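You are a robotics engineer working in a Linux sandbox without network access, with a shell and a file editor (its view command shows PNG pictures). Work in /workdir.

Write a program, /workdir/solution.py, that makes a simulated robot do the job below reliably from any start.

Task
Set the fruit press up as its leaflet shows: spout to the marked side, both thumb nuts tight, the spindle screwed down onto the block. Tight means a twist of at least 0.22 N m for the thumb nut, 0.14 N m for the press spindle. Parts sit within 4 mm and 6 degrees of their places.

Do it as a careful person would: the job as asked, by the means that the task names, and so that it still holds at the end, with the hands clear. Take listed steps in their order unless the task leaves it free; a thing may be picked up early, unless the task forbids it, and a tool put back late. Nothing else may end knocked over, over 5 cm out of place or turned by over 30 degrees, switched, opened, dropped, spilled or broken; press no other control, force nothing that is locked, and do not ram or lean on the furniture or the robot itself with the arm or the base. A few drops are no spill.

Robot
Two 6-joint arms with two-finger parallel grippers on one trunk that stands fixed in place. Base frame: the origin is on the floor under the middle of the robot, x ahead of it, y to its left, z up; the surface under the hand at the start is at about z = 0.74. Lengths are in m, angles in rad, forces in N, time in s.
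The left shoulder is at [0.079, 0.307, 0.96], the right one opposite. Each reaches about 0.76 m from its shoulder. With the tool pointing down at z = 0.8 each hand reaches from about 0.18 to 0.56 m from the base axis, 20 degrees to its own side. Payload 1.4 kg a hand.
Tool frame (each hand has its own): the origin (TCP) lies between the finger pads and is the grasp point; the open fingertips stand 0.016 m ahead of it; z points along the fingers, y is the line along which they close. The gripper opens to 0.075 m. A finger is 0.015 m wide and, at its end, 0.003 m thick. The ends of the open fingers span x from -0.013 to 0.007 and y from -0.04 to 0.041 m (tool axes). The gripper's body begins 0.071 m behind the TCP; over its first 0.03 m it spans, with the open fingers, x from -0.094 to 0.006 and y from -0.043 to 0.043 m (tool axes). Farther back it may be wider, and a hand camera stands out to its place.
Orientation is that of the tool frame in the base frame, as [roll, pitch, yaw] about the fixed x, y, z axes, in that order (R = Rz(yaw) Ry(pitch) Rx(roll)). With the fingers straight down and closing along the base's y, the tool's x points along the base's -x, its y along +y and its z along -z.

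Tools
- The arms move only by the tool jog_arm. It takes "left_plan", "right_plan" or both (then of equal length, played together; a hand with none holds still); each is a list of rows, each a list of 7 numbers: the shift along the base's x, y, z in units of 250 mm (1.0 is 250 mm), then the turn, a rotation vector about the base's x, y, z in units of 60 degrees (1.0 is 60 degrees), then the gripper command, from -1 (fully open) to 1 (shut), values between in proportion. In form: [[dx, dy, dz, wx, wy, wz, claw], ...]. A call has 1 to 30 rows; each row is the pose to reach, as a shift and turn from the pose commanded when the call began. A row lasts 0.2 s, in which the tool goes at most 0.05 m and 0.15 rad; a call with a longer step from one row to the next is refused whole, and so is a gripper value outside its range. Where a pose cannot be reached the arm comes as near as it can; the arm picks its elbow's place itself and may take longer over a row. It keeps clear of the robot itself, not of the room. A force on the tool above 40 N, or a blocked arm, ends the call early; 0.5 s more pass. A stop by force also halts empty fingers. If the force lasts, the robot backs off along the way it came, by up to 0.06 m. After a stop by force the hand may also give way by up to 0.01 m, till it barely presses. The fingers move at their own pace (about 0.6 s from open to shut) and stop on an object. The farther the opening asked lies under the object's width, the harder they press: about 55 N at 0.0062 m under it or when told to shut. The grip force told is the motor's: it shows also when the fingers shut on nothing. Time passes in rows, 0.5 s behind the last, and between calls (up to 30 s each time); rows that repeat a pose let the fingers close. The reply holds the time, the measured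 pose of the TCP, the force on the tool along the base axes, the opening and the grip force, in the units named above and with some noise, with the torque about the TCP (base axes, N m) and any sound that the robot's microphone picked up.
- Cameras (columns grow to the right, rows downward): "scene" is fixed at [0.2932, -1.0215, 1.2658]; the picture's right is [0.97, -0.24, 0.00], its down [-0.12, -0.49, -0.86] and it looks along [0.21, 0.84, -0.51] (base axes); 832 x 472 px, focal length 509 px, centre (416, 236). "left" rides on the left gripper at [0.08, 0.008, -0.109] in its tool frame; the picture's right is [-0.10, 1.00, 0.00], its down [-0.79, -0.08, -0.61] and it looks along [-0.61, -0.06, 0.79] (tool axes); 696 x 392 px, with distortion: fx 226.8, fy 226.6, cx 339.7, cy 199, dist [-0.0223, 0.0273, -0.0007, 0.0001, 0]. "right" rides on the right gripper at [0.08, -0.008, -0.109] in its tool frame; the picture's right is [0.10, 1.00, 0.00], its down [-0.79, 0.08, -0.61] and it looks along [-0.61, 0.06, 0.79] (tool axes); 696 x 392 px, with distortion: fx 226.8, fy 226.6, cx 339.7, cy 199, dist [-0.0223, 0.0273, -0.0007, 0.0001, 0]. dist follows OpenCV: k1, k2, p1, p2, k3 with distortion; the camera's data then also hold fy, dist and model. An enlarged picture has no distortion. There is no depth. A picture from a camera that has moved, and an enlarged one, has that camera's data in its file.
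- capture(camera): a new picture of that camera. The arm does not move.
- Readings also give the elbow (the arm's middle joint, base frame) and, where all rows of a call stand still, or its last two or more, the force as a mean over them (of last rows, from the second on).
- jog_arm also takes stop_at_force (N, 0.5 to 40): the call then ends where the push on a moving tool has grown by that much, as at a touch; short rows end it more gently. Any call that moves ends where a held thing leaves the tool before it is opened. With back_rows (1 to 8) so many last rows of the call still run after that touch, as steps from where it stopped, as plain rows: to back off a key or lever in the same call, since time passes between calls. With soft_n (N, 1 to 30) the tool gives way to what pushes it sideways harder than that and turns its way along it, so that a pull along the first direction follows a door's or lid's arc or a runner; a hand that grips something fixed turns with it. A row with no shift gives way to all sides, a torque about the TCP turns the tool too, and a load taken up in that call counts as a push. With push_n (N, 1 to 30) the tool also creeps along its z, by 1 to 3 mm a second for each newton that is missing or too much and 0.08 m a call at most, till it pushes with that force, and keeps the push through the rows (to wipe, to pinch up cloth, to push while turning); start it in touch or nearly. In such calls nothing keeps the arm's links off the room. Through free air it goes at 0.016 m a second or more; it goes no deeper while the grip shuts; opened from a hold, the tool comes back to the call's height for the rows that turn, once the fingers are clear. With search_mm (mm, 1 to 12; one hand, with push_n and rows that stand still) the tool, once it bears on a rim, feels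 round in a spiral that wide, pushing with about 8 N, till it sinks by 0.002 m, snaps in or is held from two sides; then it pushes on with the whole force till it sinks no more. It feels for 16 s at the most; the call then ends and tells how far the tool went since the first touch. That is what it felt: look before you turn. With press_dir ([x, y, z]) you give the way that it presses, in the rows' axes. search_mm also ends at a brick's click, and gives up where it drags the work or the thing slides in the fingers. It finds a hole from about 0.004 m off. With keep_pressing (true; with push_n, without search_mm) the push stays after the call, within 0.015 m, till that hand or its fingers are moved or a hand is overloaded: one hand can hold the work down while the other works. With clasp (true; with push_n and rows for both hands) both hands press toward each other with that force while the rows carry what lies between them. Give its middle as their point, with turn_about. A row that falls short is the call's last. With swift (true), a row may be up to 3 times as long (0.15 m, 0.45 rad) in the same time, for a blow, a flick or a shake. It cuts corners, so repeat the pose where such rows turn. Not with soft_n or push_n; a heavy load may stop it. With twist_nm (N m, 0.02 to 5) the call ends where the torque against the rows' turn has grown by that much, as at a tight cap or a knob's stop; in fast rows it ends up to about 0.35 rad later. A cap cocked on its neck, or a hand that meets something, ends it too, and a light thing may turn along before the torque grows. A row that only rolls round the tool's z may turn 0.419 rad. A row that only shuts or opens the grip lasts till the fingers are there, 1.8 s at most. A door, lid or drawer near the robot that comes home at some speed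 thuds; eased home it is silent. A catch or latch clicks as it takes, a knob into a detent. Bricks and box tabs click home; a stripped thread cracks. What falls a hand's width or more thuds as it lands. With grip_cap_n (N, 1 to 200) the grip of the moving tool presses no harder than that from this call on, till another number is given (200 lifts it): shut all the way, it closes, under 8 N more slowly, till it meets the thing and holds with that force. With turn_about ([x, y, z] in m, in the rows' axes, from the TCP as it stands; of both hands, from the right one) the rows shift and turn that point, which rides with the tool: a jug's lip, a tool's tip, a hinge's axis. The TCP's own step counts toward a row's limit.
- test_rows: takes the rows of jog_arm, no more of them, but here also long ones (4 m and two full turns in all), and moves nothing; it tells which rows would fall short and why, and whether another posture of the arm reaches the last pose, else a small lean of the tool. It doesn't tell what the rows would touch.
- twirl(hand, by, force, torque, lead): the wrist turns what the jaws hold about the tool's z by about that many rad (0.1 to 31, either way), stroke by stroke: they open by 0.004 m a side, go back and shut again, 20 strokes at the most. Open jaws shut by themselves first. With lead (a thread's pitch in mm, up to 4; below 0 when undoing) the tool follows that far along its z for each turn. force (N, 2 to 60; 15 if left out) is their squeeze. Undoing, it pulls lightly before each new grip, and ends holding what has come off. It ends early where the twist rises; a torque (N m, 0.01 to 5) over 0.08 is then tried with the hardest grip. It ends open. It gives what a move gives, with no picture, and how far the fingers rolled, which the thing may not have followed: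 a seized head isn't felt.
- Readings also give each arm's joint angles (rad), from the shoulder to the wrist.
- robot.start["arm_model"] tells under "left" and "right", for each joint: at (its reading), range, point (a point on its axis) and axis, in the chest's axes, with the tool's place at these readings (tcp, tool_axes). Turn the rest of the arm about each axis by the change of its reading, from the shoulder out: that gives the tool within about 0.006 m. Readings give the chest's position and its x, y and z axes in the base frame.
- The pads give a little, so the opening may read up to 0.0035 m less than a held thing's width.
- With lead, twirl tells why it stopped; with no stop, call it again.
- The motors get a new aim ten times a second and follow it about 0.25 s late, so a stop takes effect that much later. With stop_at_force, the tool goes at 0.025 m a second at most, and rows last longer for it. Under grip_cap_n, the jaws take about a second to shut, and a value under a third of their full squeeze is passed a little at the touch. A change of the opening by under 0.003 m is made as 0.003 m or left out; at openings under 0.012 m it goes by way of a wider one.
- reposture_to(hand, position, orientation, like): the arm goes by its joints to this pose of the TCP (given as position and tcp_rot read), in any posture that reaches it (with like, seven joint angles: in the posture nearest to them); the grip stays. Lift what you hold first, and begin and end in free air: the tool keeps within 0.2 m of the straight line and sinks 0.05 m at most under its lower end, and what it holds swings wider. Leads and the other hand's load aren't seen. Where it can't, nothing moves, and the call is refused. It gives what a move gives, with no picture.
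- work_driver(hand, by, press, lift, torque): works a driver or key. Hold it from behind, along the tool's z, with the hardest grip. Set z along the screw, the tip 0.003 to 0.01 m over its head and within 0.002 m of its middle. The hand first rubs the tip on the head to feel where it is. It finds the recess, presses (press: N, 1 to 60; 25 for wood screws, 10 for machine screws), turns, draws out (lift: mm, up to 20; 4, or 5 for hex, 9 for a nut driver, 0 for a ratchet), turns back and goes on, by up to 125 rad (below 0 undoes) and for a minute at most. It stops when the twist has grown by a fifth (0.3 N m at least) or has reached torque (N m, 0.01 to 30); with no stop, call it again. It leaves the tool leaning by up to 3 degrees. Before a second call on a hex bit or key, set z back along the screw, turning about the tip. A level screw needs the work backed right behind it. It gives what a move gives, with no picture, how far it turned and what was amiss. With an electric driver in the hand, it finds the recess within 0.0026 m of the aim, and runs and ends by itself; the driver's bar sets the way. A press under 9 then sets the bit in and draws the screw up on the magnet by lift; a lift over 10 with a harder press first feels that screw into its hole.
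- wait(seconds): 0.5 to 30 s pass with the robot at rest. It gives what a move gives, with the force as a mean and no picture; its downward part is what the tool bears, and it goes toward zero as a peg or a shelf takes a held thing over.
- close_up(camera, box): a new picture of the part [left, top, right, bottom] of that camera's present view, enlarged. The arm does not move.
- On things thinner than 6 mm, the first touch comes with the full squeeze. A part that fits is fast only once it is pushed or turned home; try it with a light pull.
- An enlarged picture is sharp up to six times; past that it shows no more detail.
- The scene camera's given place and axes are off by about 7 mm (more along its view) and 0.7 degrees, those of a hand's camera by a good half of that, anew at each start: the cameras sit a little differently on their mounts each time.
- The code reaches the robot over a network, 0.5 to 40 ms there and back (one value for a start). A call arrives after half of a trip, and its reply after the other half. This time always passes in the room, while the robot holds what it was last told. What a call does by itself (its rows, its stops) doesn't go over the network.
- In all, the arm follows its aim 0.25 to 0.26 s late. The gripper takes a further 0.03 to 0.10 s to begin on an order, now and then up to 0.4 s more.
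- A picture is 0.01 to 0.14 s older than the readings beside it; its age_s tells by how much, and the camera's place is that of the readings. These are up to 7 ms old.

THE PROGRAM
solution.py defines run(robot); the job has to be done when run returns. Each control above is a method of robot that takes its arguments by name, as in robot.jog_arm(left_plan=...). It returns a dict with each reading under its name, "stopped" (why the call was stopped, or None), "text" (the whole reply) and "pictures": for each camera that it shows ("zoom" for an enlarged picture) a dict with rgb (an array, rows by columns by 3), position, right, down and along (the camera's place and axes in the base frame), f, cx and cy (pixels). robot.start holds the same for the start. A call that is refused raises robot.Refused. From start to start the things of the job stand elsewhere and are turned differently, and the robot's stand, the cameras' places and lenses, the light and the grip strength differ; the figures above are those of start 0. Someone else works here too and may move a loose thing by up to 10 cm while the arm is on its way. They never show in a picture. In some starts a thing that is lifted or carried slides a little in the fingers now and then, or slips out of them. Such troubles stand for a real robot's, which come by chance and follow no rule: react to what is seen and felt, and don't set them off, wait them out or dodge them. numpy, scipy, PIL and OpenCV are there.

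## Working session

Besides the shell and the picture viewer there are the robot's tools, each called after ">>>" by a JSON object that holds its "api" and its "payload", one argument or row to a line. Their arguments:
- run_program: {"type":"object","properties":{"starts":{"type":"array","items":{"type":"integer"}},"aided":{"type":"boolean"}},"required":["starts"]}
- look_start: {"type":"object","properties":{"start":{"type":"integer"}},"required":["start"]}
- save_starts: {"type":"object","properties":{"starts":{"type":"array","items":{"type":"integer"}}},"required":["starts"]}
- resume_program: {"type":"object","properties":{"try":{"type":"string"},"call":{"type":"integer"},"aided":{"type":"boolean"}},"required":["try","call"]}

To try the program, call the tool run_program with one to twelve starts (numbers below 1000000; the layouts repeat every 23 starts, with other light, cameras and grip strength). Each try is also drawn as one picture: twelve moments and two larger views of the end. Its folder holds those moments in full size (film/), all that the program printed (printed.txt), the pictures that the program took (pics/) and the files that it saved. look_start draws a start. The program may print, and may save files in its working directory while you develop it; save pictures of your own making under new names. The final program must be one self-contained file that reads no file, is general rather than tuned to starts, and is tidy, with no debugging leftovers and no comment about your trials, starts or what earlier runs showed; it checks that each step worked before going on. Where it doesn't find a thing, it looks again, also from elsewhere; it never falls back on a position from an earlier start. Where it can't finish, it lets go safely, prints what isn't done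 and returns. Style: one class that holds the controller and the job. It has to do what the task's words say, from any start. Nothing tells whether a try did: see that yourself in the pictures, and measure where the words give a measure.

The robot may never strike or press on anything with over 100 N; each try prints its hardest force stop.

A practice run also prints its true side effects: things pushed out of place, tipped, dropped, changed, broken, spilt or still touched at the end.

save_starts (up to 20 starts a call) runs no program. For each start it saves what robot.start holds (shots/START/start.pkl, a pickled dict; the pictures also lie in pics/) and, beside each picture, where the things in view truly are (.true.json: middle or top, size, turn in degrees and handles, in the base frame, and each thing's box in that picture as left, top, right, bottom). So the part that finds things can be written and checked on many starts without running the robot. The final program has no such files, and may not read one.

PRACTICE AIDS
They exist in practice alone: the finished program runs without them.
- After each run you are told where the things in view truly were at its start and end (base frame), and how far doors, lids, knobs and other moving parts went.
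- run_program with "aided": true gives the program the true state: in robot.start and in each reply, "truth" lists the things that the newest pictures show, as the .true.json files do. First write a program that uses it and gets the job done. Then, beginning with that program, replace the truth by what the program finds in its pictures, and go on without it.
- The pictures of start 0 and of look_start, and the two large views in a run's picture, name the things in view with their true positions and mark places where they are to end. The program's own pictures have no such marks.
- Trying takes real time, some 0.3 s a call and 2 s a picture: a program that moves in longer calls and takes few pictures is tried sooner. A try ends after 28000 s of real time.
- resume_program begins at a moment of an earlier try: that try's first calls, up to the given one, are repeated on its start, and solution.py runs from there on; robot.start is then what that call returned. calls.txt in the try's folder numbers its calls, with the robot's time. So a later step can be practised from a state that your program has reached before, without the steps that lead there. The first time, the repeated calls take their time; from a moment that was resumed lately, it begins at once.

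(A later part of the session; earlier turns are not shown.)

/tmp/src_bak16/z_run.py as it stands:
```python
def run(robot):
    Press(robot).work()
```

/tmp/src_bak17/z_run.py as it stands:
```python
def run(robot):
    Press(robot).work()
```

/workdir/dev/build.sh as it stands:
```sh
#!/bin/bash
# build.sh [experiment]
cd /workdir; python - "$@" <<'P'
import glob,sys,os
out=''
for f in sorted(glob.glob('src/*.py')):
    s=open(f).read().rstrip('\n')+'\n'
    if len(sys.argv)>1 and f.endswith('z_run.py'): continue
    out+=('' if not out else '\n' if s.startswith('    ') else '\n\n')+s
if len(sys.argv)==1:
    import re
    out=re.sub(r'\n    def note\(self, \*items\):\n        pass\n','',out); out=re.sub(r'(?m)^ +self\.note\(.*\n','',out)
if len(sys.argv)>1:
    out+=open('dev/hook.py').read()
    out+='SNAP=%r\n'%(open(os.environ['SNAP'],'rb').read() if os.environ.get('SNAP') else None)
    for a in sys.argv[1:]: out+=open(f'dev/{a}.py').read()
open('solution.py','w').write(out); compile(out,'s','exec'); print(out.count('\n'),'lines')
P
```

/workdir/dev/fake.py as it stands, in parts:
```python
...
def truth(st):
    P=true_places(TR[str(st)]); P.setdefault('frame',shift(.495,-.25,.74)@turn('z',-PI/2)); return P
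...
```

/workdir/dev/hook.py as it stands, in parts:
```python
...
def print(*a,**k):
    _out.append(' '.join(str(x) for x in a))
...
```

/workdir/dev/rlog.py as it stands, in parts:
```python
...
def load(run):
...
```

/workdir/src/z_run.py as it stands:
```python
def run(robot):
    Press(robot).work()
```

```bash
cd /workdir; cat src/a_geometry.py src/b_parts.py
```

```text
"""Sets the fruit press up: pan, basket, plate, block, beam, thumb nuts, spindle.

The hand cameras find each part by matching its outline. The press frame serves as the
reference that corrects the arms' readings. One hand works while the other one watches.
Poses are 4 x 4 matrices in the base frame; a part's origin is the middle of its foot.
"""
from itertools import product

import cv2
import numpy as np
from numpy.linalg import inv, norm
from scipy.optimize import least_squares
from scipy.sparse import csr_matrix
from scipy.sparse.csgraph import dijkstra
from scipy.spatial import ConvexHull
from scipy.spatial.transform import Rotation

PI = np.pi
EYE = np.eye(4)
TABLE_Z = 0.74
SIDE = {"left": 1, "right": -1}
OTHER = {"left": "right", "right": "left"}


# Poses. All of these also take stacks of poses.

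def shift(x=0.0, y=0.0, z=0.0):
    offsets = np.stack(np.broadcast_arrays(x, y, z), -1)
    pose = np.zeros(offsets.shape[:-1] + (4, 4)) + EYE
    pose[..., :3, 3] = offsets
    return pose


def turn(axis, angle):
    i, j = {"x": (1, 2), "y": (2, 0), "z": (0, 1)}[axis]
    pose = np.zeros(np.shape(angle) + (4, 4)) + EYE
    pose[..., i, i] = pose[..., j, j] = np.cos(angle)
    pose[..., j, i] = np.sin(angle)
    pose[..., i, j] = -np.sin(angle)
    return pose


def rigid(rotation, position):
    pose = shift(*np.moveaxis(np.asarray(position, float), -1, 0))
    pose[..., :3, :3] = rotation
    return pose


def apply(pose, points):
    return np.atleast_2d(points) @ np.swapaxes(pose[..., :3, :3], -1, -2) + pose[..., None, :3, 3]


def nudge(pose, delta):
    """The pose shifted by delta[:3] and turned about its own origin by delta[3:]."""
    spin = Rotation.from_rotvec(delta[..., 3:]).as_matrix()
    return rigid(spin @ pose[..., :3, :3], pose[..., :3, 3] + delta[..., :3])


def gap(start, end):
    """The nudge that leads from start to end."""
    spin = end[..., :3, :3] @ np.swapaxes(start[..., :3, :3], -1, -2)
    return np.concatenate([(end - start)[..., :3, 3], Rotation.from_matrix(spin).as_rotvec()], -1)


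def blend(start, end, count):
    return nudge(start, np.linspace(0, 1, count)[:, None] * gap(start, end))


def yaw_of(pose):
    return np.arctan2(pose[1, 0], pose[0, 0])


def heading_of(tool):
    """The bearing toward which a tool with level jaws faces."""
    return np.arctan2(tool[1, 1], tool[0, 1]) - PI / 2


def lean_of(pose):
    return np.arccos(np.clip(pose[2, 2], -1, 1))


def wrap(angle, period=2 * PI):
    return (angle + period / 2) % period - period / 2


def unit(vectors):
    return vectors / (norm(vectors, axis=-1, keepdims=True) + 1e-12)


def carried(covariance, lever):
    """The covariance of a pose, told for a point at this lever from its origin."""
    jacobian = np.eye(6)
    jacobian[:3, 3:] = np.cross(np.eye(3), lever).T
    return jacobian @ covariance @ jacobian.T


def spread(across, up, lean, yaw):
    return np.diag(np.square([across, across, up, lean, lean, yaw]))


# Shapes: edges that a camera can match, and solids that block a hand or a view.

def ring(radius, z, count, place=EYE, arc=(0, 2 * PI), lobes=0.0):
    angles = arc[0] + (arc[1] - arc[0]) * (np.arange(count)[:, None] + [0.5, 0.501]) / count
    radii = radius + lobes * np.cos(8 * angles)
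    pairs = apply(place, np.stack([radii * np.cos(angles), radii * np.sin(angles), 0 * angles + z], -1))
    return [("edge", pairs[:, 0], unit(pairs[:, 1] - pairs[:, 0]))]


def line(start, end, count, place=EYE):
    start, end = apply(place, [start, end])
    points = start + (np.arange(count)[:, None] + 0.5) / count * (end - start)
    return [("edge", points, np.tile(unit(end - start), (count, 1)))]


def tube(radius, low, high, count=0, place=EYE, bore=-1.0):
    """A cylinder along z, with count points on each of its two outlines."""
    return [("tube", inv(place), radius, low, high, bore, count)]


def hull(corners):
    corners = np.array(corners, float)
    mesh = ConvexHull(corners)
    return [("hull", np.unique(mesh.equations.round(7), axis=0), corners[mesh.simplices])]


def box(low, high, counts=None):
    spans = np.array([low, high], float).T
    corners = [(x, y, z) for x in spans[0] for y in spans[1] for z in spans[2]]
    parts = hull(corners)
    for axis, count in enumerate(counts or ()):
        for corner in corners:
            if count and corner[axis] == low[axis]:
                inset = np.eye(3)[axis] * 0.003
                parts += line(corner + inset, np.where(inset > 0, high, corner) - inset, count)
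    return parts


def skin(solid):
    """Balls (x, y, z, radius) that stand for a solid when it is checked for clearance."""
    if solid[0] == "hull":
        weights = np.array([(a, b, 24 - a - b) for a in range(25) for b in range(25 - a)]) / 24
        points = (weights @ solid[2]).reshape(-1, 3)
        points = points[np.unique((points / 0.014).round(), axis=0, return_index=True)[1]]
        sides = np.linspace(solid[2], np.roll(solid[2], 1, axis=1), 4).reshape(-1, 3)
        points = np.unique(np.vstack([sides, points]).round(5), axis=0)
        return np.c_[points, np.zeros(len(points))]
    _, local, radius, low, high, _, _ = solid
    if high - low > 2.2 * radius:
        heights = np.linspace(low + radius, high - radius, int((high - low) / radius) + 1)
        return np.c_[apply(inv(local), np.outer(heights, [0, 0, 1])), 0 * heights + radius]
    heights = np.linspace(low, high, int((high - low) / 0.03) + 2)
    points = np.vstack([ring(radius, z, int(radius * 450) + 4, inv(local))[0][1] for z in heights])
    return np.c_[points, np.zeros(len(points))]


def shape(parts, pad=0.0):
    edges = [part for part in parts if part[0] == "edge"] or [("edge", np.zeros((0, 3)), np.zeros((0, 3)))]
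    solids = [part for part in parts if part[0] != "edge"]
    points = np.vstack([edge[1] for edge in edges])
    balls = np.vstack([skin(solid) for solid in solids]) + [0, 0, 0, pad] if solids else np.c_[points, 0 * points[:, 0]]
    middle = (balls[:, :3].min(0) + balls[:, :3].max(0)) / 2
    return dict(points=points, tangents=np.vstack([edge[2] for edge in edges]), solids=solids, balls=balls,
                middle=middle, radius=(norm(balls[:, :3] - middle, axis=1) + balls[:, 3]).max())


def distance(form, points):
    """How far points (in the shape's axes) are from the shape; below zero inside it."""
    result = np.full(len(points), np.inf)
    for solid in form["solids"]:
        if solid[0] == "hull":
            away = (points @ solid[1][:, :3].T + solid[1][:, 3]).max(1)
        else:
            _, local, radius, low, high, bore, _ = solid
            x, y, z = apply(local, points).T
            sides = np.array([np.maximum(np.hypot(x, y) - radius, bore - np.hypot(x, y)),
                              np.maximum(low - z, z - high)])
            away = np.hypot(*np.maximum(sides, 0)) + np.minimum(sides.max(0), 0)
        result = np.minimum(result, away)
    return result


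def hidden(form, eye, points, pad):
    """Which points (in the shape's axes) the shape, grown by pad, hides from the eye."""
    result = np.zeros(len(points), bool)
    for solid in form["solids"]:
        if solid[0] == "hull":
            outside = points @ solid[1][:, :3].T + solid[1][:, 3] - pad
            rate = (eye - points) @ solid[1][:, :3].T + 1e-12
            enter = np.where(rate < 0, -outside / rate, 0).max(1)
            leave = np.where(rate > 0, -outside / rate, 1).min(1)
            result |= np.maximum(enter, 0) < np.minimum(leave, 1)
        else:
            _, local, radius, low, high, bore, _ = solid
            start = apply(local, points)
            ray = apply(local, eye) - start + 1e-12
            ends = np.clip((np.array([[low - pad], [high + pad]]) - start[:, 2]) / ray[:, 2], 0, 1)
            enter, leave = ends.min(0), ends.max(0)
            nearest = -(start[:, :2] * ray[:, :2]).sum(1) / (ray[:, :2] ** 2).sum(1)
            steps = np.array([np.clip(nearest, enter, leave), enter, leave])
            off_axis = norm(start[:, :2] + steps[..., None] * ray[:, :2], axis=2)
            result |= (enter < leave) & (off_axis[0] < radius + pad) & (off_axis[1:].max(0) > bore - pad)
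    return result


def contours(form, eye):
    """Points and tangents of the shape's edges, with the outlines of its cylinders for this eye."""
    points, tangents = [form["points"]], [form["tangents"]]
    for solid in form["solids"]:
        if solid[0] == "tube" and solid[6]:
            _, local, radius, low, high, _, count = solid
            x, y, _ = apply(local, eye)[0]
            angles = np.arctan2(y, x) + np.repeat([-1, 1], count) * np.arccos(radius / max(np.hypot(x, y), radius))
            heights = np.tile(low + (high - low) * (np.arange(count) + 0.5) / count, 2)
            points.append(apply(inv(local), np.c_[radius * np.cos(angles), radius * np.sin(angles), heights]))
            tangents.append(np.tile(local[2, :3], (2 * count, 1)))
    return np.vstack(points), np.vstack(tangents)


# The parts of the press. The frame's x runs through its posts; the spout's side is -y.

POST_X, POST_TOP, STUD_TOP, BASE_TOP = 0.088, 0.155, 0.192, 0.025
BEAM_TOP, BAR_Z = 0.021, 0.0852
PINS = turn("z", np.radians([45, 135, -70, -110])) @ shift(x=0.072)
ACROSS = turn("y", PI / 2)


def frame_shape():
    parts = box((-0.111, -0.079, 0.0044), (0.111, 0.079, 0.024), (30, 24, 0))
    for post in shift(x=np.array([-POST_X, POST_X])):
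        parts += (tube(0.0082, BASE_TOP, POST_TOP, 20, post) + ring(0.0082, 0.026, 12, post)
                  + ring(0.0082, POST_TOP, 12, post) + tube(0.0046, POST_TOP, STUD_TOP - 0.001, 10, post)
                  + ring(0.004, STUD_TOP - 0.0005, 8, post))
    for pin in PINS:
        parts += tube(0.0035, BASE_TOP, BASE_TOP + 0.012, 0, pin)
    return shape(parts)


def pan_shape():
    arc = (0.22 - PI / 2, 1.5 * PI - 0.22)
    parts = (tube(0.066, 0.002, 0.0213, 4, bore=0.063) + tube(0.064, 0, 0.004) + tube(0.04, 0, 0.009)
             + ring(0.066, 0.0213, 70, arc=arc) + ring(0.063, 0.0213, 70, arc=arc) + ring(0.066, 0.0023, 50, arc=arc)
             + ring(0.0427, 0.0044, 30) + ring(0.04, 0.009, 44) + box((-0.013, -0.0974, 0.006), (0.013, -0.065, 0.008)))
    for side in (-1, 1):
        inner, outer = 0.0099 * side, 0.0131 * side
        parts += (box((min(inner, outer), -0.0974, 0.006), (max(inner, outer), -0.065, 0.0193))
                  + line((outer, -0.0974, 0.006), (outer, -0.0974, 0.0193), 6))
        for x, z in ((inner, 0.0193), (outer, 0.0193), (outer, 0.006)):
            parts += line((x, -0.068, z), (x, -0.0964, z), 12)
    return shape(parts)


def basket_shape():
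    parts = (tube(0.051, 0, 0.084, bore=0.0442) + tube(0.0442, 0, 0.062)
             + ring(0.051, 0.084, 72) + ring(0.0442, 0.084, 72))
    for low, high in ((0.0092, 0.0202), (0.0573, 0.0666)):
        parts += tube(0.0522, low, high, 4, bore=0.051) + ring(0.0522, low, 50) + ring(0.0522, high, 50)
    return shape(parts)


def plate_shape():
    return shape(tube(0.0421, 0.001, 0.0103, 3) + tube(0.0407, 0, 0.012) + ring(0.0421, 0.0103, 70)
                 + ring(0.0407, 0.012, 50) + ring(0.0416, 0.0003, 50) + tube(0.0128, 0.012, 0.0258, 6)
                 + tube(0.011, 0.012, 0.028) + ring(0.0128, 0.0126, 24) + ring(0.0128, 0.0258, 24)
                 + ring(0.011, 0.028, 24))


def spindle_shape():
    bar = shift(z=BAR_Z) @ ACROSS
    return shape(tube(0.0044, 0.001, 0.03, 12) + ring(0.0036, 0, 12) + tube(0.0059, 0.03, 0.0747, 20)
                 + ring(0.0059, 0.03, 10) + tube(0.011, 0.0747, 0.094, 8) + ring(0.011, 0.0747, 24)
                 + ring(0.011, 0.094, 24) + tube(0.0066, -0.0281, 0.0281, 30, bar)
                 + ring(0.0066, -0.0281, 16, bar) + ring(0.0066, 0.0281, 16, bar))


def leaflet_shape():
    page = np.array([(-0.21, 0, 0), (0.21, 0, 0), (0.21, 0.13, 0.267), (-0.21, 0.13, 0.267)])
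    edges = [line(page[index - 1], page[index], count)[0] for index, count in enumerate((40, 70, 40, 30))]
    return shape(hull([*page, (-0.21, 0.25, 0), (0.21, 0.25, 0)]) + edges)


SHAPES = {
    "frame": frame_shape(),
    "pan": pan_shape(),
    "basket": basket_shape(),
    "plate": plate_shape(),
    "block": shape(tube(0.0238, 0, 0.0307, 12) + ring(0.024, 0.0307, 50) + ring(0.0237, 0, 50)
                   + ring(0.0238, 0.0158, 30) + ring(0.011, 0.0319, 40) + ring(0.0135, 0, 40)),
    "beam": shape(box((-0.1078, -0.0178, 0), (0.1078, 0.0178, BEAM_TOP), (36, 10, 5))
                  + ring(0.0051, BEAM_TOP, 20, shift(x=-POST_X)) + ring(0.0051, BEAM_TOP, 20, shift(x=POST_X))
                  + ring(0.0142, 0.022, 30) + ring(0.0054, 0.022, 20)),
    "nut": shape(tube(0.0171, 0.008, 0.0218, 10) + tube(0.0103, 0, 0.008, 8) + ring(0.0103, 0, 30)
                 + ring(0.0055, 0.0218, 16) + ring(0.0168, 0.0218, 56, lobes=0.00066)
                 + ring(0.0168, 0.008, 56, lobes=0.00066)),
    "spindle": spindle_shape(),
    "rest": shape(box((-0.075, -0.025, 0), (0.075, 0.025, 0.0414), (40, 14, 12))),
    "leaflet": leaflet_shape(),
}
SPOUT = SHAPES["pan"]["points"][:, 1] < -0.067
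SHAPES["spout"] = dict(SHAPES["pan"], points=SHAPES["pan"]["points"][SPOUT], tangents=SHAPES["pan"]["tangents"][SPOUT],
                       solids=[solid[:6] + (0,) if solid[0] == "tube" else solid for solid in SHAPES["pan"]["solids"]])
SHAPES["nut 1"] = SHAPES["nut 2"] = SHAPES["nut"]

# The poses in which things rest on the table around the origin. A block that fell may lie on its side or its head.
RESTING = {name: EYE[None] for name in SHAPES}
RESTING["spindle"] = shift(z=0.008) @ turn("x", np.radians([85])) @ shift(z=-0.048)
RESTING["block"] = shift(z=[0.0157, 0.0238, 0.0157]) @ turn("x", np.array([0, PI / 2, PI])) @ shift(z=-0.0157)
```

```bash
cd /workdir; dev/build.sh devp e19
```

```text
2145 lines
```

>>> {"api": "run_program", "payload": {
  "starts": [1101,1103,1121],
  "aided": true
}}

```text
start 1101: the program ran to its end; ended at 661 s after 588 calls; force stops 0; side effects: none; picture: runs/056_start1101/film.png
truly, at the start (base frame, m): juice pan middle [0.533, 0.136, 0.751], turned 171.0 degrees; slatted press basket middle [0.376, -0.244, 0.782], turned 158.0 degrees; pressing plate middle [0.345, 0.303, 0.754], turned 57.0 degrees; packing block middle [0.684, 0.369, 0.756], turned -25.0 degrees; cross beam middle [0.704, -0.408, 0.751], turned -20.0 degrees; thumb nut middle [0.5, -0.399, 0.793], turned -83.0 degrees; thumb nut middle [0.506, -0.449, 0.793], turned -83.0 degrees; press spindle middle [0.349, -0.472, 0.748], turned -50.0 degrees; press frame middle [0.545, -0.1, 0.833], turned -90.0 degrees; spindle rest middle [0.507, -0.454, 0.761], turned -83.0 degrees
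truly, at the end (base frame, m): juice pan middle [0.53, -0.098, 0.777], turned -90.0 degrees; slatted press basket middle [0.546, -0.099, 0.812], turned -96.0 degrees; pressing plate middle [0.546, -0.101, 0.846], turned 22.0 degrees; packing block middle [0.545, -0.1, 0.86], turned -65.0 degrees; cross beam middle [0.545, -0.1, 0.907], turned 90.0 degrees; thumb nut middle [0.5, -0.399, 0.793], turned -83.0 degrees; thumb nut middle [0.506, -0.449, 0.793], turned -83.0 degrees; press spindle middle [0.349, -0.472, 0.748], turned -50.0 degrees; spindle rest middle [0.507, -0.454, 0.761], turned -83.0 degrees
[428 457s] caught 0.0123 0.0151
[437 466s] caught 0.0143 0.0165
[446 475s] caught 0.0126 0.0109
Giving up: enough. Not done: nut 1, nut 2, spindle.
real 1052 sim 660.8 calls 588 in calls 943

start 1103: the program ran to its end; ended at 575 s after 529 calls; force stops 0; side effects: none; picture: runs/056_start1103/film.png
truly, at the start (base frame, m): juice pan middle [0.439, 0.224, 0.751], turned 156.0 degrees; slatted press basket middle [0.453, -0.254, 0.782], turned -153.0 degrees; pressing plate middle [0.438, 0.415, 0.754], turned 19.0 degrees; packing block middle [0.657, 0.187, 0.756], turned -16.0 degrees; cross beam middle [0.622, -0.353, 0.751], turned -60.0 degrees; thumb nut middle [0.304, -0.252, 0.793], turned -78.0 degrees; thumb nut middle [0.315, -0.301, 0.793], turned -78.0 degrees; press spindle middle [0.488, -0.604, 0.748], turned 127.0 degrees; spindle rest middle [0.316, -0.306, 0.761], turned -78.0 degrees; press frame middle [0.495, -0.05, 0.833], turned -90.0 degrees
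truly, at the end (base frame, m): juice pan middle [0.478, -0.049, 0.777], turned -89.0 degrees; slatted press basket middle [0.495, -0.05, 0.812], turned -157.0 degrees; pressing plate middle [0.495, -0.05, 0.846], turned 14.0 degrees; packing block middle [0.495, -0.05, 0.86], turned -26.0 degrees; cross beam middle [0.494, -0.049, 0.907], turned 90.0 degrees; thumb nut middle [0.304, -0.252, 0.793], turned -78.0 degrees; thumb nut middle [0.315, -0.301, 0.793], turned -78.0 degrees; press spindle middle [0.488, -0.604, 0.748], turned 127.0 degrees; spindle rest middle [0.316, -0.306, 0.761], turned -78.0 degrees
Trying again: the block slid toward the fingertips
Giving up: enough. Not done: nut 1, nut 2, spindle.
real 890 sim 575.4 calls 529 in calls 812

start 1121: the program ran to its end; ended at 865 s after 728 calls; force stops 0; side effects: none; picture: runs/056_start1121/film.png
truly, at the start (base frame, m): juice pan middle [0.466, 0.184, 0.751], turned -69.0 degrees; slatted press basket middle [0.492, -0.249, 0.782], turned 173.0 degrees; pressing plate middle [0.359, 0.359, 0.754], turned -123.0 degrees; packing block middle [0.611, 0.34, 0.756], turned -110.0 degrees; cross beam middle [0.648, -0.385, 0.751], turned -99.0 degrees; thumb nut middle [0.424, -0.381, 0.793], turned -115.0 degrees; thumb nut middle [0.403, -0.426, 0.793], turned -115.0 degrees; press spindle middle [0.565, -0.443, 0.748], turned -33.0 degrees; spindle rest middle [0.401, -0.431, 0.761], turned -115.0 degrees; press frame middle [0.545, -0.05, 0.833], turned -90.0 degrees
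truly, at the end (base frame, m): juice pan middle [0.51, -0.051, 0.777], turned -81.0 degrees; slatted press basket middle [0.527, -0.048, 0.812], turned -169.0 degrees; pressing plate middle [0.526, -0.048, 0.846], turned -107.0 degrees; packing block middle [0.527, -0.048, 0.86], turned -123.0 degrees; cross beam middle [0.527, -0.049, 0.907], turned 99.0 degrees; thumb nut middle [0.424, -0.381, 0.793], turned -115.0 degrees; thumb nut middle [0.403, -0.426, 0.793], turned -115.0 degrees; press spindle middle [0.565, -0.443, 0.748], turned -33.0 degrees; spindle rest middle [0.401, -0.431, 0.761], turned -115.0 degrees
[493 558s] caught 0.0134 0.018
[500 566s] caught 0.014 0.0126
[507 574s] caught 0.0132 0.0109
[515 582s] caught 0.0126 0.0131
[523 591s] caught 0.0126 0.0143
[528 597s] caught 0.0148 0.0119
[536 606s] caught 0.0152 0.0133
Trying again: there is no way for the beam
Giving up: enough. Not done: nut 1, nut 2, spindle.
real 1295 sim 864.5 calls 728 in calls 1141
```

```bash
cd /workdir; wc -l solution.py; for s in 1103 1121 1101; do echo "== $s"; grep -E "plan|took|Trying|caught|INSTALL|tows|towed|draws" runs/056_start$s/dev.txt | cut -c1-150; done
```

```text
2145 solution.py
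== 1103
INSTALL pan
[101 129s] plan pan left cost 2.39 final tilt 45 heading -84 at [-0.0559 -0.0323  0.0145]
[113 146s] took left pan 0.0024
[116 148s] plan pan left cost 1.55 final tilt 45 heading 31 at 
INSTALL basket
[194 225s] plan basket right cost 0.93 final tilt 40 heading 58 at [ 0.     -0.0476  0.076 ]
[206 242s] took right basket 0.0092
[209 245s] plan basket right cost 0.58 final tilt 39 heading 58 at 
INSTALL plate
[273 306s] plan plate left cost 1.46 final tilt 40 heading -33 at [0.     0.     0.0235]
[284 321s] took left plate 0.0243
[287 324s] plan plate left cost 0.95 final tilt 40 heading -38 at 
INSTALL block
[365 392s] plan block left cost 2.03 final tilt 50 heading -15 at [-0.    0.    0.02]
[374 406s] took left block 0.0459
Trying again: the block slid toward the fingertips
[387 422s] plan block left cost 2.05 final tilt 50 heading -15 at [0.   0.   0.02]
[399 436s] took left block 0.0459
[401 437s] plan block left cost 1.28 final tilt 51 heading -26 at 
INSTALL beam
[461 495s] plan beam right cost 3.52 final tilt 50 heading -60 at [-0.     0.     0.012]
[469 507s] took right beam 0.0359
[473 512s] plan beam right cost 2.07 final tilt 49 heading -270 at 
INSTALL nut 1
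== 1121
[96 125s] draws 36 (np.float64(0.4177718057713079), 'right')
INSTALL pan
[217 278s] plan pan left cost 2.33 final tilt 40 heading -25 at [ 0.0456 -0.0456  0.0145]
[229 293s] took left pan 0.0018
[233 297s] plan pan left cost 1.53 final tilt 40 heading -41 at 
INSTALL basket
[295 361s] plan basket right cost 0.97 final tilt 40 heading 45 at [-0.0123 -0.046   0.076 ]
[305 375s] took right basket 0.0089
[308 378s] plan basket right cost 0.64 final tilt 39 heading 67 at 
INSTALL plate
[368 433s] plan plate left cost 1.62 final tilt 45 heading -45 at [ 0.     -0.      0.0235]
[380 448s] took left plate 0.0242
[382 449s] plan plate left cost 0.98 final tilt 45 heading -29 at 
INSTALL block
[450 513s] plan block left cost 2.0 final tilt 50 heading -2 at [ 0.   -0.    0.02]
[461 526s] took left block 0.0461
[464 530s] plan block left cost 1.33 final tilt 49 heading -17 at 
[493 558s] caught 0.0134 0.018
[500 566s] caught 0.014 0.0126
[507 574s] caught 0.0132 0.0109
[515 582s] caught 0.0126 0.0131
[523 591s] caught 0.0126 0.0143
[528 597s] caught 0.0148 0.0119
[536 606s] caught 0.0152 0.0133
INSTALL beam
[581 646s] plan beam left cost inf final tilt 30 heading -99 at [-0.06   0.     0.012]
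[581 646s] tows 13 (np.float64(18.23861735737131), 'right')
[597 670s] towed [ 0.6188 -0.2966  0.7684] [3.7, -1.7, 4.9] [ 0.616  -0.391   0.7402] -71.4331
[609 687s] plan beam right cost 6.42 final tilt 30 heading -250 at [-0.02   0.     0.012]
[619 700s] took right beam 0.0358
[624 706s] plan beam right cost 5.82 stage [ 0.3161 -0.1724] tilt 30 heading -76 at 
Trying again: there is no way for the beam
[626 726s] plan beam right cost 5.85 stage [ 0.334  -0.1636] tilt 29 heading -74 at 
[641 775s] plan beam left cost 3.66 final tilt 50 heading -74 at [-0.     0.     0.012]
[652 791s] took left beam 0.0359
[656 796s] plan beam left cost 2.73 final tilt 50 heading -81 at 
INSTALL nut 1
== 1101
INSTALL pan
[122 136s] plan pan left cost 3.12 final tilt 50 heading -69 at [-0.0559 -0.0322  0.0145]
[134 151s] took left pan 0.0023
[137 154s] plan pan left cost 3.08 final tilt 50 heading 31 at 
INSTALL basket
[248 264s] plan basket right cost 1.01 final tilt 40 heading -51 at [-0.046   0.0123  0.076 ]
[259 279s] took right basket 0.0075
[263 283s] plan basket right cost 0.62 final tilt 39 heading 59 at 
INSTALL plate
[322 341s] plan plate right cost 1.86 final tilt 50 heading 71 at [0.     0.     0.0235]
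[329 354s] took right plate 0.0246
[332 357s] plan plate right cost 0.92 final tilt 51 heading 38 at 
INSTALL block
[387 411s] plan block left cost 2.35 final tilt 50 heading 13 at [0.   0.   0.02]
[397 425s] took left block 0.047
[400 428s] plan block left cost 1.59 final tilt 50 heading -26 at 
[428 457s] caught 0.0123 0.0151
[437 466s] caught 0.0143 0.0165
[446 475s] caught 0.0126 0.0109
INSTALL beam
[492 515s] plan beam right cost 8.3 final tilt 30 heading -20 at [0.06  0.    0.012]
[502 528s] took right beam 0.0357
[506 533s] plan beam right cost 6.72 stage [0.3858 0.0955] tilt 29 heading 76 at 
[522 588s] plan beam right cost 4.52 final tilt 50 heading 76 at [0.    0.    0.012]
[528 595s] took right beam 0.036
[532 600s] plan beam right cost 3.26 final tilt 50 heading 90 at 
INSTALL nut 1
```

```bash
cd /workdir/dev; head -50 mv.py; echo ------; head -40 moved.py; echo -----; head -60 fake.py; cat par.sh; nproc; free -g | head -2
```

```text
import pickle,glob,numpy as np,os,sys
from numpy.linalg import norm
N={'slatted press basket':'basket','juice pan':'pan','pressing plate':'plate','packing block':'block','cross beam':'beam','thumb nut':'nut','spindle rest':'rest','press spindle':'spindle','press frame':'frame'}
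seen={}
for d in sorted(glob.glob('../runs/0[123]*_start*')):
    b=os.path.basename(d)
    if not os.path.exists(d+'/log.pkl') or b[:3] in('025','026','027','028') or b<'014': continue
    L=pickle.load(open(d+'/log.pkl','rb')); first={}; last={}; closed=False; st=b[9:]; seen.setdefault(st,None); near=set(); mv={}
    for l in L:
        r=l['r']
        for t in r.get('truth') or []:
            n=N.get(t['name'])
            if n in(None,'nut','frame'): continue
            c=np.array(t['centre']); first.setdefault(n,c)
            if 'left_position' in r and min(norm(np.array(r[h+'_position'])-c) for h in('left','right'))<.11 and max(r['left_grasp_force'],r['right_grasp_force'])>10: near.add(n)
            if n not in near and norm(c-first[n])>.012 and abs(c[2]-first[n][2])<.002: mv[n]=c
    if mv: seen[st]=[(n,first[n][:2].tolist(),(c-first[n])[:2].round(3).tolist(),round(norm(c-first[n]),3),round(min(norm(c[:2]-[.06,s]) for s in(.3,-.3)),3)) for n,c in mv.items()]
for k,v in seen.items():
    if v: print(k,v)
print(len(seen),sum(v is not None for v in seen.values()))
------
import pickle,numpy as np,sys
for r in sys.argv[1:]:
    L=pickle.load(open(f'../runs/{r}/log.pkl','rb')); last={}; t=0; held=set(); pos={}
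    for l in L:
        x=l['r']; t=x.get('time_s',t)
        if 'left_position' in x: pos[l['n']]=(x['left_position'],x['right_position'])
        if l['extra']: held|={v[0].split()[0] for v in l['extra']['held'].values() if v}
        for th in x.get('truth') or []:
            n=th['name']
            if l['name']!='close_up' or 'nut' in n or 'pot' in n or any(h in n for h in held if not(h=='spindle' and 'rest' in n)): continue
            c=np.array(th['centre'])
            if n in last and abs(c-last[n][2]).max()>.004:
                d=[(k,round(min(np.linalg.norm(np.array(p)-last[n][2]) for p in v),2)) for k,v in pos.items() if last[n][0]-2<=k<=l['n']]
                print(r,n,last[n][:2],'->',l['n'],t,(c-last[n][2]).round(3),'dist',[(k,float(x)) for k,x in d][:14])
            last[n]=(l['n'],t,c)
-----
from lib import *
TR=json.load(open('/workdir/dev/truth.json'))
K=2.8
def lookouts(st):
    L=load(f'016_start{st}'); out=[]
    for l in L:
        if l['tag']=='survey':
            p=l['pic']; rgb=cv2.imread(p['file'])[...,::-1].copy(); h=l['args']['camera']
            out.append(dict(hand=h,reading=l['extra']['reading'],mounts=l['extra']['mounts'],f=p['f'],c=np.array([p['cx'],p['cy']]),rgb=rgb,tiles=[]))
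        elif l['tag']=='tile' and 'pic' in l: out[-1]['tiles'].append(l['pic'])
    return out
def mosaic(o):
    if 'big' not in o:
        big=cv2.resize(o['rgb'],None,fx=K,fy=K,interpolation=cv2.INTER_CUBIC)
        for t in o['tiles']:
            im=cv2.imread(t['file'])[...,::-1].copy(); s=o['f']*K/t['f']
            A=np.array([[s,0,o['c'][0]*K-.5-s*(t['cx']-.5)],[0,s,o['c'][1]*K-.5-s*(t['cy']-.5)]])
            cv2.warpAffine(im,A,big.shape[1::-1],big,cv2.INTER_CUBIC,cv2.BORDER_TRANSPARENT)
        o['big']=big
    return o['big']
class Robot:
    def __init__(s,st):
        s.start=pickle.load(open(f'/workdir/shots/{st}/start.pkl','rb')); s.looks=lookouts(st); s.cur=None; s.n=0
    def close_up(s,camera,box):
        o=s.cur; assert o['hand']==camera; s.n+=1
        z=696/(box[2]-box[0]); H=int(round((box[3]-box[1])*z))
        if z<1.05: return dict(pictures=dict(zoom=dict(rgb=o['rgb'],f=o['f'],cx=o['c'][0],cy=o['c'][1])))
        big=mosaic(o); k=z/K
        if k<.8: big=cv2.GaussianBlur(big,(0,0),.4/k)
        A=np.array([[k,0,k*.5-box[0]*z-.5],[0,k,k*.5-box[1]*z-.5]])
        return dict(pictures=dict(zoom=dict(rgb=cv2.warpAffine(big,A,(696,H),flags=cv2.INTER_CUBIC,borderMode=cv2.BORDER_REPLICATE),f=o['f']*z,cx=(o['c'][0]-box[0])*z,cy=(o['c'][1]-box[1])*z)))
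def truth(st):
    P=true_places(TR[str(st)]); P.setdefault('frame',shift(.495,-.25,.74)@turn('z',-PI/2)); return P
def goto(P,o):
    P.robot.cur=o; P.reading=o['reading']; P.mounts[o['hand']]=o['mounts'][o['hand']]
ST=[0,1,3,5,8,9,10,12,14,16,17,19]
(OMP_NUM_THREADS=1 python $1 0 1 3 5 8 9 > /tmp/a.txt 2>&1 &  OMP_NUM_THREADS=1 python $1 10 12 14 16 17 19 >/tmp/b.txt 2>&1; wait); cat /tmp/a.txt /tmp/b.txt
2
               total        used        free      shared  buff/cache   available
Mem:               3           0           3           0           0           3
```

```bash
cd /workdir; sed -n '/^\[464 530s\] plan block/,/INSTALL beam/p' runs/056_start1121/dev.txt | grep -vE "lead |bearing" | cut -c1-160 | head -90
```

```text
[464 530s] plan block left cost 1.33 final tilt 49 heading -17 at 
[471 541s] hold left block 0.76 [0.1, -0.0, 0.0, 0.1, -0.0, -0.0] 
[473 541s] gauge left block 0.73 [-0.0, -0.3, 1.5, -0.0, 0.0, 0.0] vs true [-0.0, -0.1, 0.7, 0.4, -0.1, 46.4]
[476 545s] gauge right block 0.77 [1.7, 0.5, 1.1, 0.9, -0.2, -0.0] vs true [1.7, 0.7, 0.4, 1.3, -0.7, 46.4]
[476 545s] miss block [0.1, 1.5, -11.5, -0.6, -0.1, 0.3] F [0.2, -0.4, 0.2] vs true [0.9, -0.4, 0.5, 0.6, -0.1, 46.4]
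[484 550s] gauge left block 0.67 [-0.9, 1.2, -0.5, 0.6, -0.5, 0.0] vs true [-0.5, 0.3, 0.9, 0.2, -0.8, 46.6]
[486 550s] gauge right block 0.74 [0.3, 1.0, -1.0, -0.3, 0.5, -0.0] vs true [0.8, -0.0, 0.5, -0.3, 0.5, 46.6]
[489 553s] gauge right block 0.74 [0.2, -1.2, -0.0, 0.9, 0.8, 0.0] vs true [0.7, -2.2, 1.4, 0.9, 0.2, 46.6]
[489 553s] miss block [-0.5, 0.3, 0.4, -0.4, 0.1, 0.1] F [1.5, -1.2, -0.8] vs true [0.5, -0.1, 0.6, 0.3, -0.3, 46.6]
[490 554s] miss block [0.1, -0.1, -18.7, -0.2, 0.1, 0.1] F [-1.7, 1.0, 0.8] vs true [0.9, 0.2, -0.3, 0.2, -0.2, 46.7]
[491 555s] miss block [0.2, -0.4, -17.4, 0.2, 0.1, -0.2] F [2.3, -2.1, 0.3] vs true [0.8, 0.6, -0.6, -0.3, -0.0, 45.9]
[492 557s] miss block [-0.9, 1.0, -14.8, 0.5, 0.4, -0.0] F [-2.4, 0.9, 0.4] vs true [1.0, 0.2, -1.2, -0.6, -0.2, 46.8]
[493 558s] miss block [-3.0, 2.2, -13.4, 0.7, 0.8, -0.2] F [-0.7, 0.1, 3.3] vs true [1.0, -0.1, -0.6, -1.0, -0.5, 45.9]
[493 558s] caught 0.0134 0.018
[498 564s] miss block [-1.6, -1.1, -16.3, 0.2, -0.0, 0.3] F [2.4, -2.9, 0.5] vs true [0.6, 0.2, 0.3, -0.2, 0.1, 46.4]
[499 565s] miss block [-1.5, -0.1, -14.0, 0.5, 0.4, 0.2] F [1.6, -1.6, 2.6] vs true [-0.5, -0.8, -1.0, -0.6, -0.2, 46.6]
[500 566s] miss block [-3.0, 0.1, -14.0, 0.7, 0.8, 0.2] F [0.3, -0.3, 1.2] vs true [0.0, -0.9, -1.0, -1.0, -0.5, 46.5]
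[500 566s] caught 0.014 0.0126
[505 572s] miss block [2.1, 1.8, -15.6, 0.1, 0.1, -0.1] F [6.1, -5.6, 0.3] vs true [-0.1, -1.7, 0.6, -0.1, -0.1, 45.9]
[506 573s] miss block [1.4, 1.0, -13.7, 0.3, 0.3, -0.1] F [1.4, -1.7, 0.1] vs true [-0.4, -0.9, -0.3, -0.5, -0.2, 45.9]
[507 574s] miss block [0.6, 0.9, -13.2, 0.4, 0.5, -0.1] F [-0.2, 0.3, 0.5] vs true [0.4, -0.8, -0.8, -0.6, -0.4, 45.9]
[507 574s] caught 0.0132 0.0109
[513 580s] miss block [-2.9, 1.3, -14.7, 0.2, 0.2, -0.1] F [2.8, -2.6, 0.6] vs true [0.9, -0.2, -0.3, -0.3, -0.2, 45.9]
[514 581s] miss block [-4.0, 1.9, -14.7, 0.4, 0.6, -0.1] F [1.3, -1.2, -0.3] vs true [1.0, -0.8, -0.3, -0.6, -0.4, 45.8]
[515 582s] miss block [-1.7, 1.6, -12.6, 0.2, 0.5, -0.1] F [-1.7, 1.1, 0.3] vs true [-0.3, -1.5, -0.4, -0.4, -0.4, 45.9]
[515 582s] caught 0.0126 0.0131
[521 588s] miss block [-0.3, -1.6, -17.8, 0.2, 0.3, -0.1] F [0.3, -0.4, 0.8] vs true [0.3, -0.2, -0.2, -0.3, -0.2, 45.8]
[522 590s] miss block [0.1, -1.0, -13.4, 0.5, 0.6, -0.1] F [1.8, -2.5, 1.5] vs true [-0.1, -0.9, -0.6, -0.7, -0.4, 45.8]
[523 591s] miss block [-0.8, -1.0, -12.6, 0.6, 0.7, -0.0] F [-1.8, 1.6, 0.8] vs true [0.9, -0.9, -1.4, -0.9, -0.4, 45.8]
[523 591s] caught 0.0126 0.0143
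[527 596s] miss block [0.9, 2.4, -14.2, -0.0, -0.1, -0.2] F [-1.3, 0.9, -0.3] vs true [-0.8, -2.3, 0.2, 0.0, 0.0, 45.9]
[528 597s] miss block [-1.2, 3.9, -14.8, 0.5, 0.3, -0.2] F [1.3, -1.8, 1.5] vs true [-0.8, -1.8, -0.2, -0.6, -0.1, 45.9]
[528 597s] caught 0.0148 0.0119
[534 603s] miss block [-3.1, -1.0, -17.1, 0.2, 0.1, 0.1] F [0.6, -1.2, 0.1] vs true [1.1, 0.1, 0.1, -0.3, -0.0, 45.7]
[535 604s] miss block [-3.6, 0.4, -15.9, 0.6, 0.7, 0.1] F [3.1, -1.9, 0.3] vs true [0.6, -0.3, -0.1, -0.9, -0.4, 45.7]
[536 606s] miss block [-4.3, 0.3, -15.2, 0.3, 0.6, -0.0] F [-4.6, 4.5, -1.3] vs true [0.3, -0.2, -0.8, -0.6, -0.5, 45.8]
[536 606s] caught 0.0152 0.0133
[542 612s] miss block [2.5, 0.5, -18.3, 0.4, 0.3, 0.1] F [2.0, -1.4, 0.2] vs true [-0.5, -1.5, 0.3, -0.5, -0.2, 45.7]
[543 613s] miss block [2.8, -0.8, -15.2, 0.3, 0.2, -0.0] F [-0.2, 0.5, -0.6] vs true [0.3, -1.1, -0.8, -0.4, -0.1, 45.8]
[544 614s] miss block [2.9, -0.8, -11.3, -0.1, 0.2, 0.4] F [0.8, 0.5, 0.2] vs true [0.2, -1.1, -0.7, 0.0, -0.2, 45.4]
[545 616s] miss block [2.9, -0.3, -2.3, 0.1, 0.1, -0.1] F [0.8, -0.7, 1.6] vs true [0.2, -1.6, -0.7, -0.2, -0.0, 45.9]
[546 617s] miss block [2.6, -0.9, -0.2, 0.0, -0.0, -0.2] F [0.9, -0.2, 0.4] vs true [0.4, -1.0, -0.8, -0.0, 0.0, 45.9]
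[548 617s] gauge left block 0.7 [0.8, -0.4, 1.2, -0.2, 1.3, -0.0] vs true [1.2, -1.4, 0.3, 0.3, 1.3, 45.9]
[550 617s] gauge right block 0.76 [0.4, 0.6, 1.2, 0.1, 0.7, 0.0] vs true [0.9, -0.4, 0.4, 0.4, 0.6, 45.9]
[553 621s] gauge right block 0.77 [-0.9, -0.3, 2.0, -0.2, 1.1, 0.0] vs true [-0.5, -1.4, 2.2, 0.2, 1.1, 45.9]
[553 621s] miss block [2.6, -1.1, -0.4, 0.1, -1.0, -0.2] F [0.4, 0.5, 0.8] vs true [0.4, -0.8, 1.4, 0.3, 1.0, 45.9]
[557 623s] gauge left block 0.7 [1.7, -0.3, -0.5, -0.0, 0.3, -0.0] vs true [1.5, -1.6, 0.6, -0.0, 0.4, 45.6]
[559 623s] gauge right block 0.76 [-0.6, 0.4, 0.6, -0.1, 0.7, -0.0] vs true [-0.8, -0.9, 1.7, 0.0, 0.8, 45.6]
[562 627s] gauge right block 0.86 [0.8, 1.1, -0.5, -0.2, -0.0, 0.0] vs true [0.6, -0.2, 0.6, -0.3, 0.1, 45.6]
[562 627s] miss block [0.1, -0.3, 0.1, 0.2, -0.4, 0.1] F [-0.9, 0.8, 0.9] vs true [-0.0, -0.5, 0.9, -0.0, 0.5, 45.6]
[562 627s] miss block [0.1, -0.3, -0.9, 0.2, -0.4, 0.1] F [-0.9, 0.8, 0.9] vs true [-0.0, -0.5, 0.9, -0.0, 0.5, 45.6]
[567 631s] gauge left block 0.76 [1.1, 0.3, -0.6, -0.2, -1.2, 0.0] vs true [0.7, -0.7, 0.3, -0.6, -0.6, 45.7]
[569 631s] gauge right block 0.86 [0.7, 1.9, -0.9, 0.9, -0.3, -0.0] vs true [0.2, 0.9, 0.0, 0.7, -0.2, 45.7]
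[572 634s] gauge right block 0.84 [-0.4, 0.9, 1.1, 0.7, -0.4, -0.0] vs true [-0.8, -0.1, 2.0, 0.5, -0.2, 45.7]
[572 634s] seated block ([0.0, 1.0, 0.6, 0.2, -0.3, -0.1], 'vs true [0.1, 0.1, 0.6, 0.0, -0.3, 45.6]', 'z', 0.1046)
[576 644s] review left beam 0.8868
[577 644s] review left nut 1 0.6829
[578 644s] review left nut 2 0.6703
[579 644s] review left spindle 0.6797
[581 646s] review right rest 0.8679
INSTALL beam
```

```bash
cd /workdir; grep -h "seated" runs/056_start1121/dev.txt runs/056_start1101/dev.txt | cut -c1-170; cd dev; python mv.py; cat > /tmp/lay.py <<'E'
import pickle,glob,os
E
python - <<'E'
import json
T=json.load(open('/workdir/dev/truth.json')); print(list(T)); print([ (t['name'],t['centre']) for t in T['20']] if '20' in T else None)
E
ls /workdir/dev/*.pkl; grep -l "choose_tow\|choose_grip" /workdir/dev/*.py
```

```text
[283 347s] seated pan ([-0.9, 1.6, -0.2, 0.1, -0.0, 0.2], 'vs true [0.3, 0.1, -0.2, 0.1, -0.0, 0.2]', 'z', 0.0258)
[357 422s] seated basket ([0.1, 0.6, 0.6, -0.2, -0.0, -0.1], 'vs true [-0.3, -0.6, 0.6, -0.2, 0.1, 69.1]', 'z', 0.0306)
[440 501s] seated plate ([0.3, 1.6, 0.3, 0.1, -0.1, 0.1], 'vs true [0.1, -0.8, 0.3, 0.0, -0.1, 77.6]', 'z', 0.0923)
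[572 634s] seated block ([0.0, 1.0, 0.6, 0.2, -0.3, -0.1], 'vs true [0.1, 0.1, 0.6, 0.0, -0.3, 45.6]', 'z', 0.1046)
[718 850s] seated beam ([0.5, 0.5, 1.6, -0.1, -0.2, -0.0], 'vs true [0.5, -0.5, 1.6, -0.1, -0.2, -0.0]', 'z', 0.1576)
[236 252s] seated pan ([0.6, 2.2, -0.1, 0.1, 0.1, 0.5], 'vs true [0.7, 0.2, -0.1, 0.1, 0.1, 0.5]', 'z', 0.0259)
[311 330s] seated basket ([0.4, -0.3, 0.2, -0.1, -0.0, -0.1], 'vs true [-0.3, -0.2, 0.2, -0.1, 0.1, 77.2]', 'z', 0.0302)
[377 400s] seated plate ([-0.0, -0.7, -0.5, -0.3, -0.3, 0.3], 'vs true [0.3, -0.3, -0.5, 0.1, -0.5, -106.2]', 'z', 0.0915)
[483 504s] seated block ([0.2, -0.2, -0.0, 0.2, -0.5, 0.1], 'vs true [0.3, -0.3, -0.0, 0.4, -0.4, -36.2]', 'z', 0.104)
[578 645s] seated beam ([-0.7, 0.3, 1.6, 0.1, -0.2, -0.3], 'vs true [-0.7, 0.3, 1.6, -0.3, -0.2, 179.7]', 'z', 0.1576)
1 [('beam', [0.659, -0.235], [0.021, 0.002], np.float64(0.021), np.float64(0.624))]
17 [('pan', [0.466, 0.184], [0.045, -0.041], np.float64(0.061), np.float64(0.478))]
6 [('pan', [0.504, 0.068], [-0.065, 0.013], np.float64(0.066), np.float64(0.438))]
7 [('basket', [0.636, -0.26], [-0.078, 0.031], np.float64(0.084), np.float64(0.503))]
9 [('basket', [0.25, -0.23], [0.027, -0.071], np.float64(0.076), np.float64(0.217))]
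10 [('basket', [0.276, -0.263], [-0.01, -0.061], np.float64(0.062), np.float64(0.207))]
12 [('pan', [0.493, -0.011], [0.055, 0.059], np.float64(0.081), np.float64(0.549))]
11 [('pan', [0.382, 0.234], [-0.06, 0.046], np.float64(0.076), np.float64(0.263))]
13 [('spindle', [0.506, -0.329], [-0.016, -0.003], np.float64(0.016), np.float64(0.431)), ('block', [0.674, 0.124], [0.057, 0.009], np.float64(0.058), np.float64(0.691))]
23 [('pan', [0.585, 0.087], [0.06, -0.02], np.float64(0.063), np.float64(0.63))]
27 [('beam', [0.621, -0.428], [0.008, -0.062], np.float64(0.063), np.float64(0.6))]
29 [('basket', [0.252, -0.273], [0.085, 0.012], np.float64(0.086), np.float64(0.28))]
33 [('pan', [0.541, 0.076], [-0.065, 0.0], np.float64(0.065), np.float64(0.472))]
35 [('pan', [0.493, -0.011], [0.061, 0.063], np.float64(0.088), np.float64(0.553))]
36 [('spindle', [0.506, -0.329], [-0.012, -0.002], np.float64(0.012), np.float64(0.435))]
38 [('basket', [0.287, -0.231], [0.054, 0.026], np.float64(0.06), np.float64(0.297))]
40 [('plate', [0.359, 0.359], [-0.05, -0.019], np.float64(0.053), np.float64(0.252))]
26 [('basket', [0.572, -0.16], [-0.008, -0.056], np.float64(0.057), np.float64(0.511))]
37 [('pan', [0.48, 0.215], [0.086, -0.014], np.float64(0.087), np.float64(0.516))]
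39 [('basket', [0.495, -0.198], [-0.032, -0.049], np.float64(0.059), np.float64(0.406))]
46 [('plate', [0.386, 0.117], [0.061, 0.07], np.float64(0.093), np.float64(0.403))]
58 [('pan', [0.493, -0.011], [0.072, 0.044], np.float64(0.084), np.float64(0.571))]
49 [('basket', [0.572, -0.16], [-0.073, 0.007], np.float64(0.073), np.float64(0.463))]
59 [('spindle', [0.506, -0.329], [-0.017, -0.004], np.float64(0.017), np.float64(0.43))]
63 [('pan', [0.466, 0.184], [-0.062, -0.019], np.float64(0.065), np.float64(0.37))]
69 [('pan', [0.585, 0.087], [-0.042, 0.033], np.float64(0.053), np.float64(0.515))]
70 [('basket', [0.315, -0.275], [0.055, -0.004], np.float64(0.055), np.float64(0.311))]
76 [('block', [0.548, 0.255], [0.041, 0.035], np.float64(0.054), np.float64(0.529))]
78 [('pan', [0.295, 0.127], [0.035, -0.039], np.float64(0.052), np.float64(0.343))]
80 [('pan', [0.382, 0.234], [0.086, -0.006], np.float64(0.086), np.float64(0.414))]
81 [('basket', [0.319, -0.383], [0.019, -0.059], np.float64(0.062), np.float64(0.312))]
82 [('pan', [0.457, 0.167], [0.062, -0.033], np.float64(0.07), np.float64(0.488)), ('spindle', [0.506, -0.329], [-0.016, -0.003], np.float64(0.016), np.float64(0.431))]
102 [('basket', [0.276, -0.263], [0.01, 0.076], np.float64(0.077), np.float64(0.253))]
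105 [('spindle', [0.506, -0.329], [-0.017, -0.006], np.float64(0.018), np.float64(0.43))]
116 [('plate', [0.391, 0.279], [0.016, -0.056], np.float64(0.058), np.float64(0.355))]
92 [('pan', [0.585, 0.087], [0.056, 0.04], np.float64(0.069), np.float64(0.606))]
95 [('block', [0.704, 0.29], [0.005, 0.065], np.float64(0.065), np.float64(0.651))]
128 [('spindle', [0.506, -0.329], [-0.012, -0.001], np.float64(0.012), np.float64(0.435))]
94 38
['0', '1', '2', '3', '4', '5', '6', '7', '8', '9', '10', '11', '12', '13', '14', '15', '16', '17', '18', '19']
None
/workdir/dev/gb0.pkl
/workdir/dev/gb1.pkl
/workdir/dev/r2.py
/workdir/dev/t11.py
/workdir/dev/t16.py
/workdir/dev/t17.py
/workdir/dev/t23.py
```

```bash
cd /workdir/dev; cat t23.py; echo ----; cat t17.py | head -40; ls ../shots; python - <<'E'
import json
T=json.load(open('/workdir/dev/truth.json')); print(T['0'][:2]); 
for k,v in T.items(): print(k,len(v),[t['name'] for t in v if 'leaf' in t['name'] or 'frame' in t['name']])
E
```

```text
from lib import *
import re
for run in sys.argv[1:]:
    txt=open(f'../runs/{run}/dev.txt').read().split('\n')
    n=[int(re.match(r'\[(\d+)',l).group(1)) for l in txt if '] tows' in l][0]
    P,L=restore(run,n); P.bench=P.places['frame']; P.fence=(.5,-1); P.held=dict.fromkeys(SIDE); o=run+' '; cost=[]; P.note=lambda w,n,b: cost.append(b[0] if b else 0)
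    n='beam'
    for k in range(4):
        c=P.choose_grip(n,1.6)
        if c: o+=f'take {c[0][0]}{cost[-1]:.1f}'; break
        tw=P.choose_tow()
        if not tw: c=P.choose_grip(n,.6); o+=f"LAX {cost[-1]:.1f}"; break
        h,Tl,pull,end=tw; near=min((clearance([(SHAPES[n],end)],[(SHAPES[m],p)],0),m) for m,p in P.places.items() if m!=n)
        o+=f"TOW{h[0]} room {near[0]:.3f} {near[1]} x{(inv(P.places[n])@Tl)[0,3]:.2f} t{np.degrees(np.arccos(-Tl[2,2])):.0f} p{norm(pull[:3,3]):.3f} | "; P.places[n]=end
    print(o,flush=True)
----
import time; t=time.time()
from lib import *
print('load',round(time.time()-t,1),len(TOWING['grips']))
import types
T=json.load(open('truth.json')); rng=np.random.default_rng(1)
for st in map(int,sys.argv[1:]):
  for k in range(int(os.environ.get('N',8))):
    start=pickle.load(open(f'../shots/{st}/start.pkl','rb')); P=Press(types.SimpleNamespace(start=start)); P.errors={h:USUAL_ERRORS for h in SIDE}
    P.places=true_places(T[str(st)]); P.places.setdefault('frame',shift(.495,-.25,.74)@turn('z',-PI/2)); P.bench=P.places['frame']; P.fence=(.5,-1); cost=[]
    P.places['leaflet']=P.places['frame']@shift(.05,.21,0)
    for n in ('pan','basket','plate','block'): P.places[n]=P.seat_of(n)
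    P.note=lambda w,n,b: cost.append(b[0])
    B=P.places['beam']
    while k:
        a=rng.uniform(-PI/2,PI/2); r=rng.uniform(.05,.1); Q=shift(r*np.cos(a),r*np.sin(a))@B
        if clearance([(SHAPES['beam'],Q)],P.things('beam'),0)>.01: P.places['beam']=Q; break
    o=f"{st} {P.places['beam'][:2,3]} {np.degrees(yaw_of(B)):.0f} "
    for i in range(6):
        c=P.choose_grip('beam')
        if c: o+=f'{c[0][0]}{cost[-1]:.1f}'; break
        try: h,Tl,pull,end=P.choose_tow()
        except RuntimeError: o+='FAIL'; break
        o+=f"TOW{h[0]}x{(inv(P.places['beam'])@Tl)[0,3]:.2f}t{np.degrees(np.arccos(-Tl[2,2])):.0f}r{abs(Tl[2,1]):.1f}p{norm(pull[:3,3]):.2f} "; P.places['beam']=end
    print(o,flush=True)
0
1
10
11
12
13
14
15
16
17
18
19
2
3
4
5
6
7
8
9
[{'name': 'juice pan', 'centre': [0.585, 0.087, 0.751], 'size': [0.132, 0.164, 0.022], 'yaw': 95.0, 'tilt': 0, 'foot_top_z': [0.74, 0.762], 'box': [458, 229, 528, 279]}, {'name': 'slatted press basket', 'centre': [0.268, -0.245, 0.782], 'size': [0.105, 0.102, 0.085], 'yaw': 64.0, 'tilt': 0, 'foot_top_z': [0.74, 0.825], 'box': [319, 50, 415, 156]}]
0 11 ['press frame']
1 10 ['press frame']
2 10 ['press frame']
3 10 ['press frame']
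4 10 ['press frame']
5 10 ['press frame']
6 10 ['press frame']
7 10 ['press frame']
8 10 []
9 10 ['press frame']
10 10 ['press frame']
11 10 ['press frame']
12 10 ['press frame']
13 10 ['press frame']
14 10 ['press frame']
15 10 ['press frame']
16 10 ['press frame']
17 10 ['press frame']
18 10 ['press frame']
19 10 ['press frame']
```

>>> {"api": "save_starts", "payload": {
  "starts": [20,21,22]
}}

```text
shots/20: start.pkl, pics/000_scene.true.json, pics/000_right.true.json, pics/000_left.true.json
shots/21: start.pkl, pics/000_scene.true.json, pics/000_right.true.json, pics/000_left.true.json
shots/22: start.pkl, pics/000_scene.true.json, pics/000_right.true.json, pics/000_left.true.json
```

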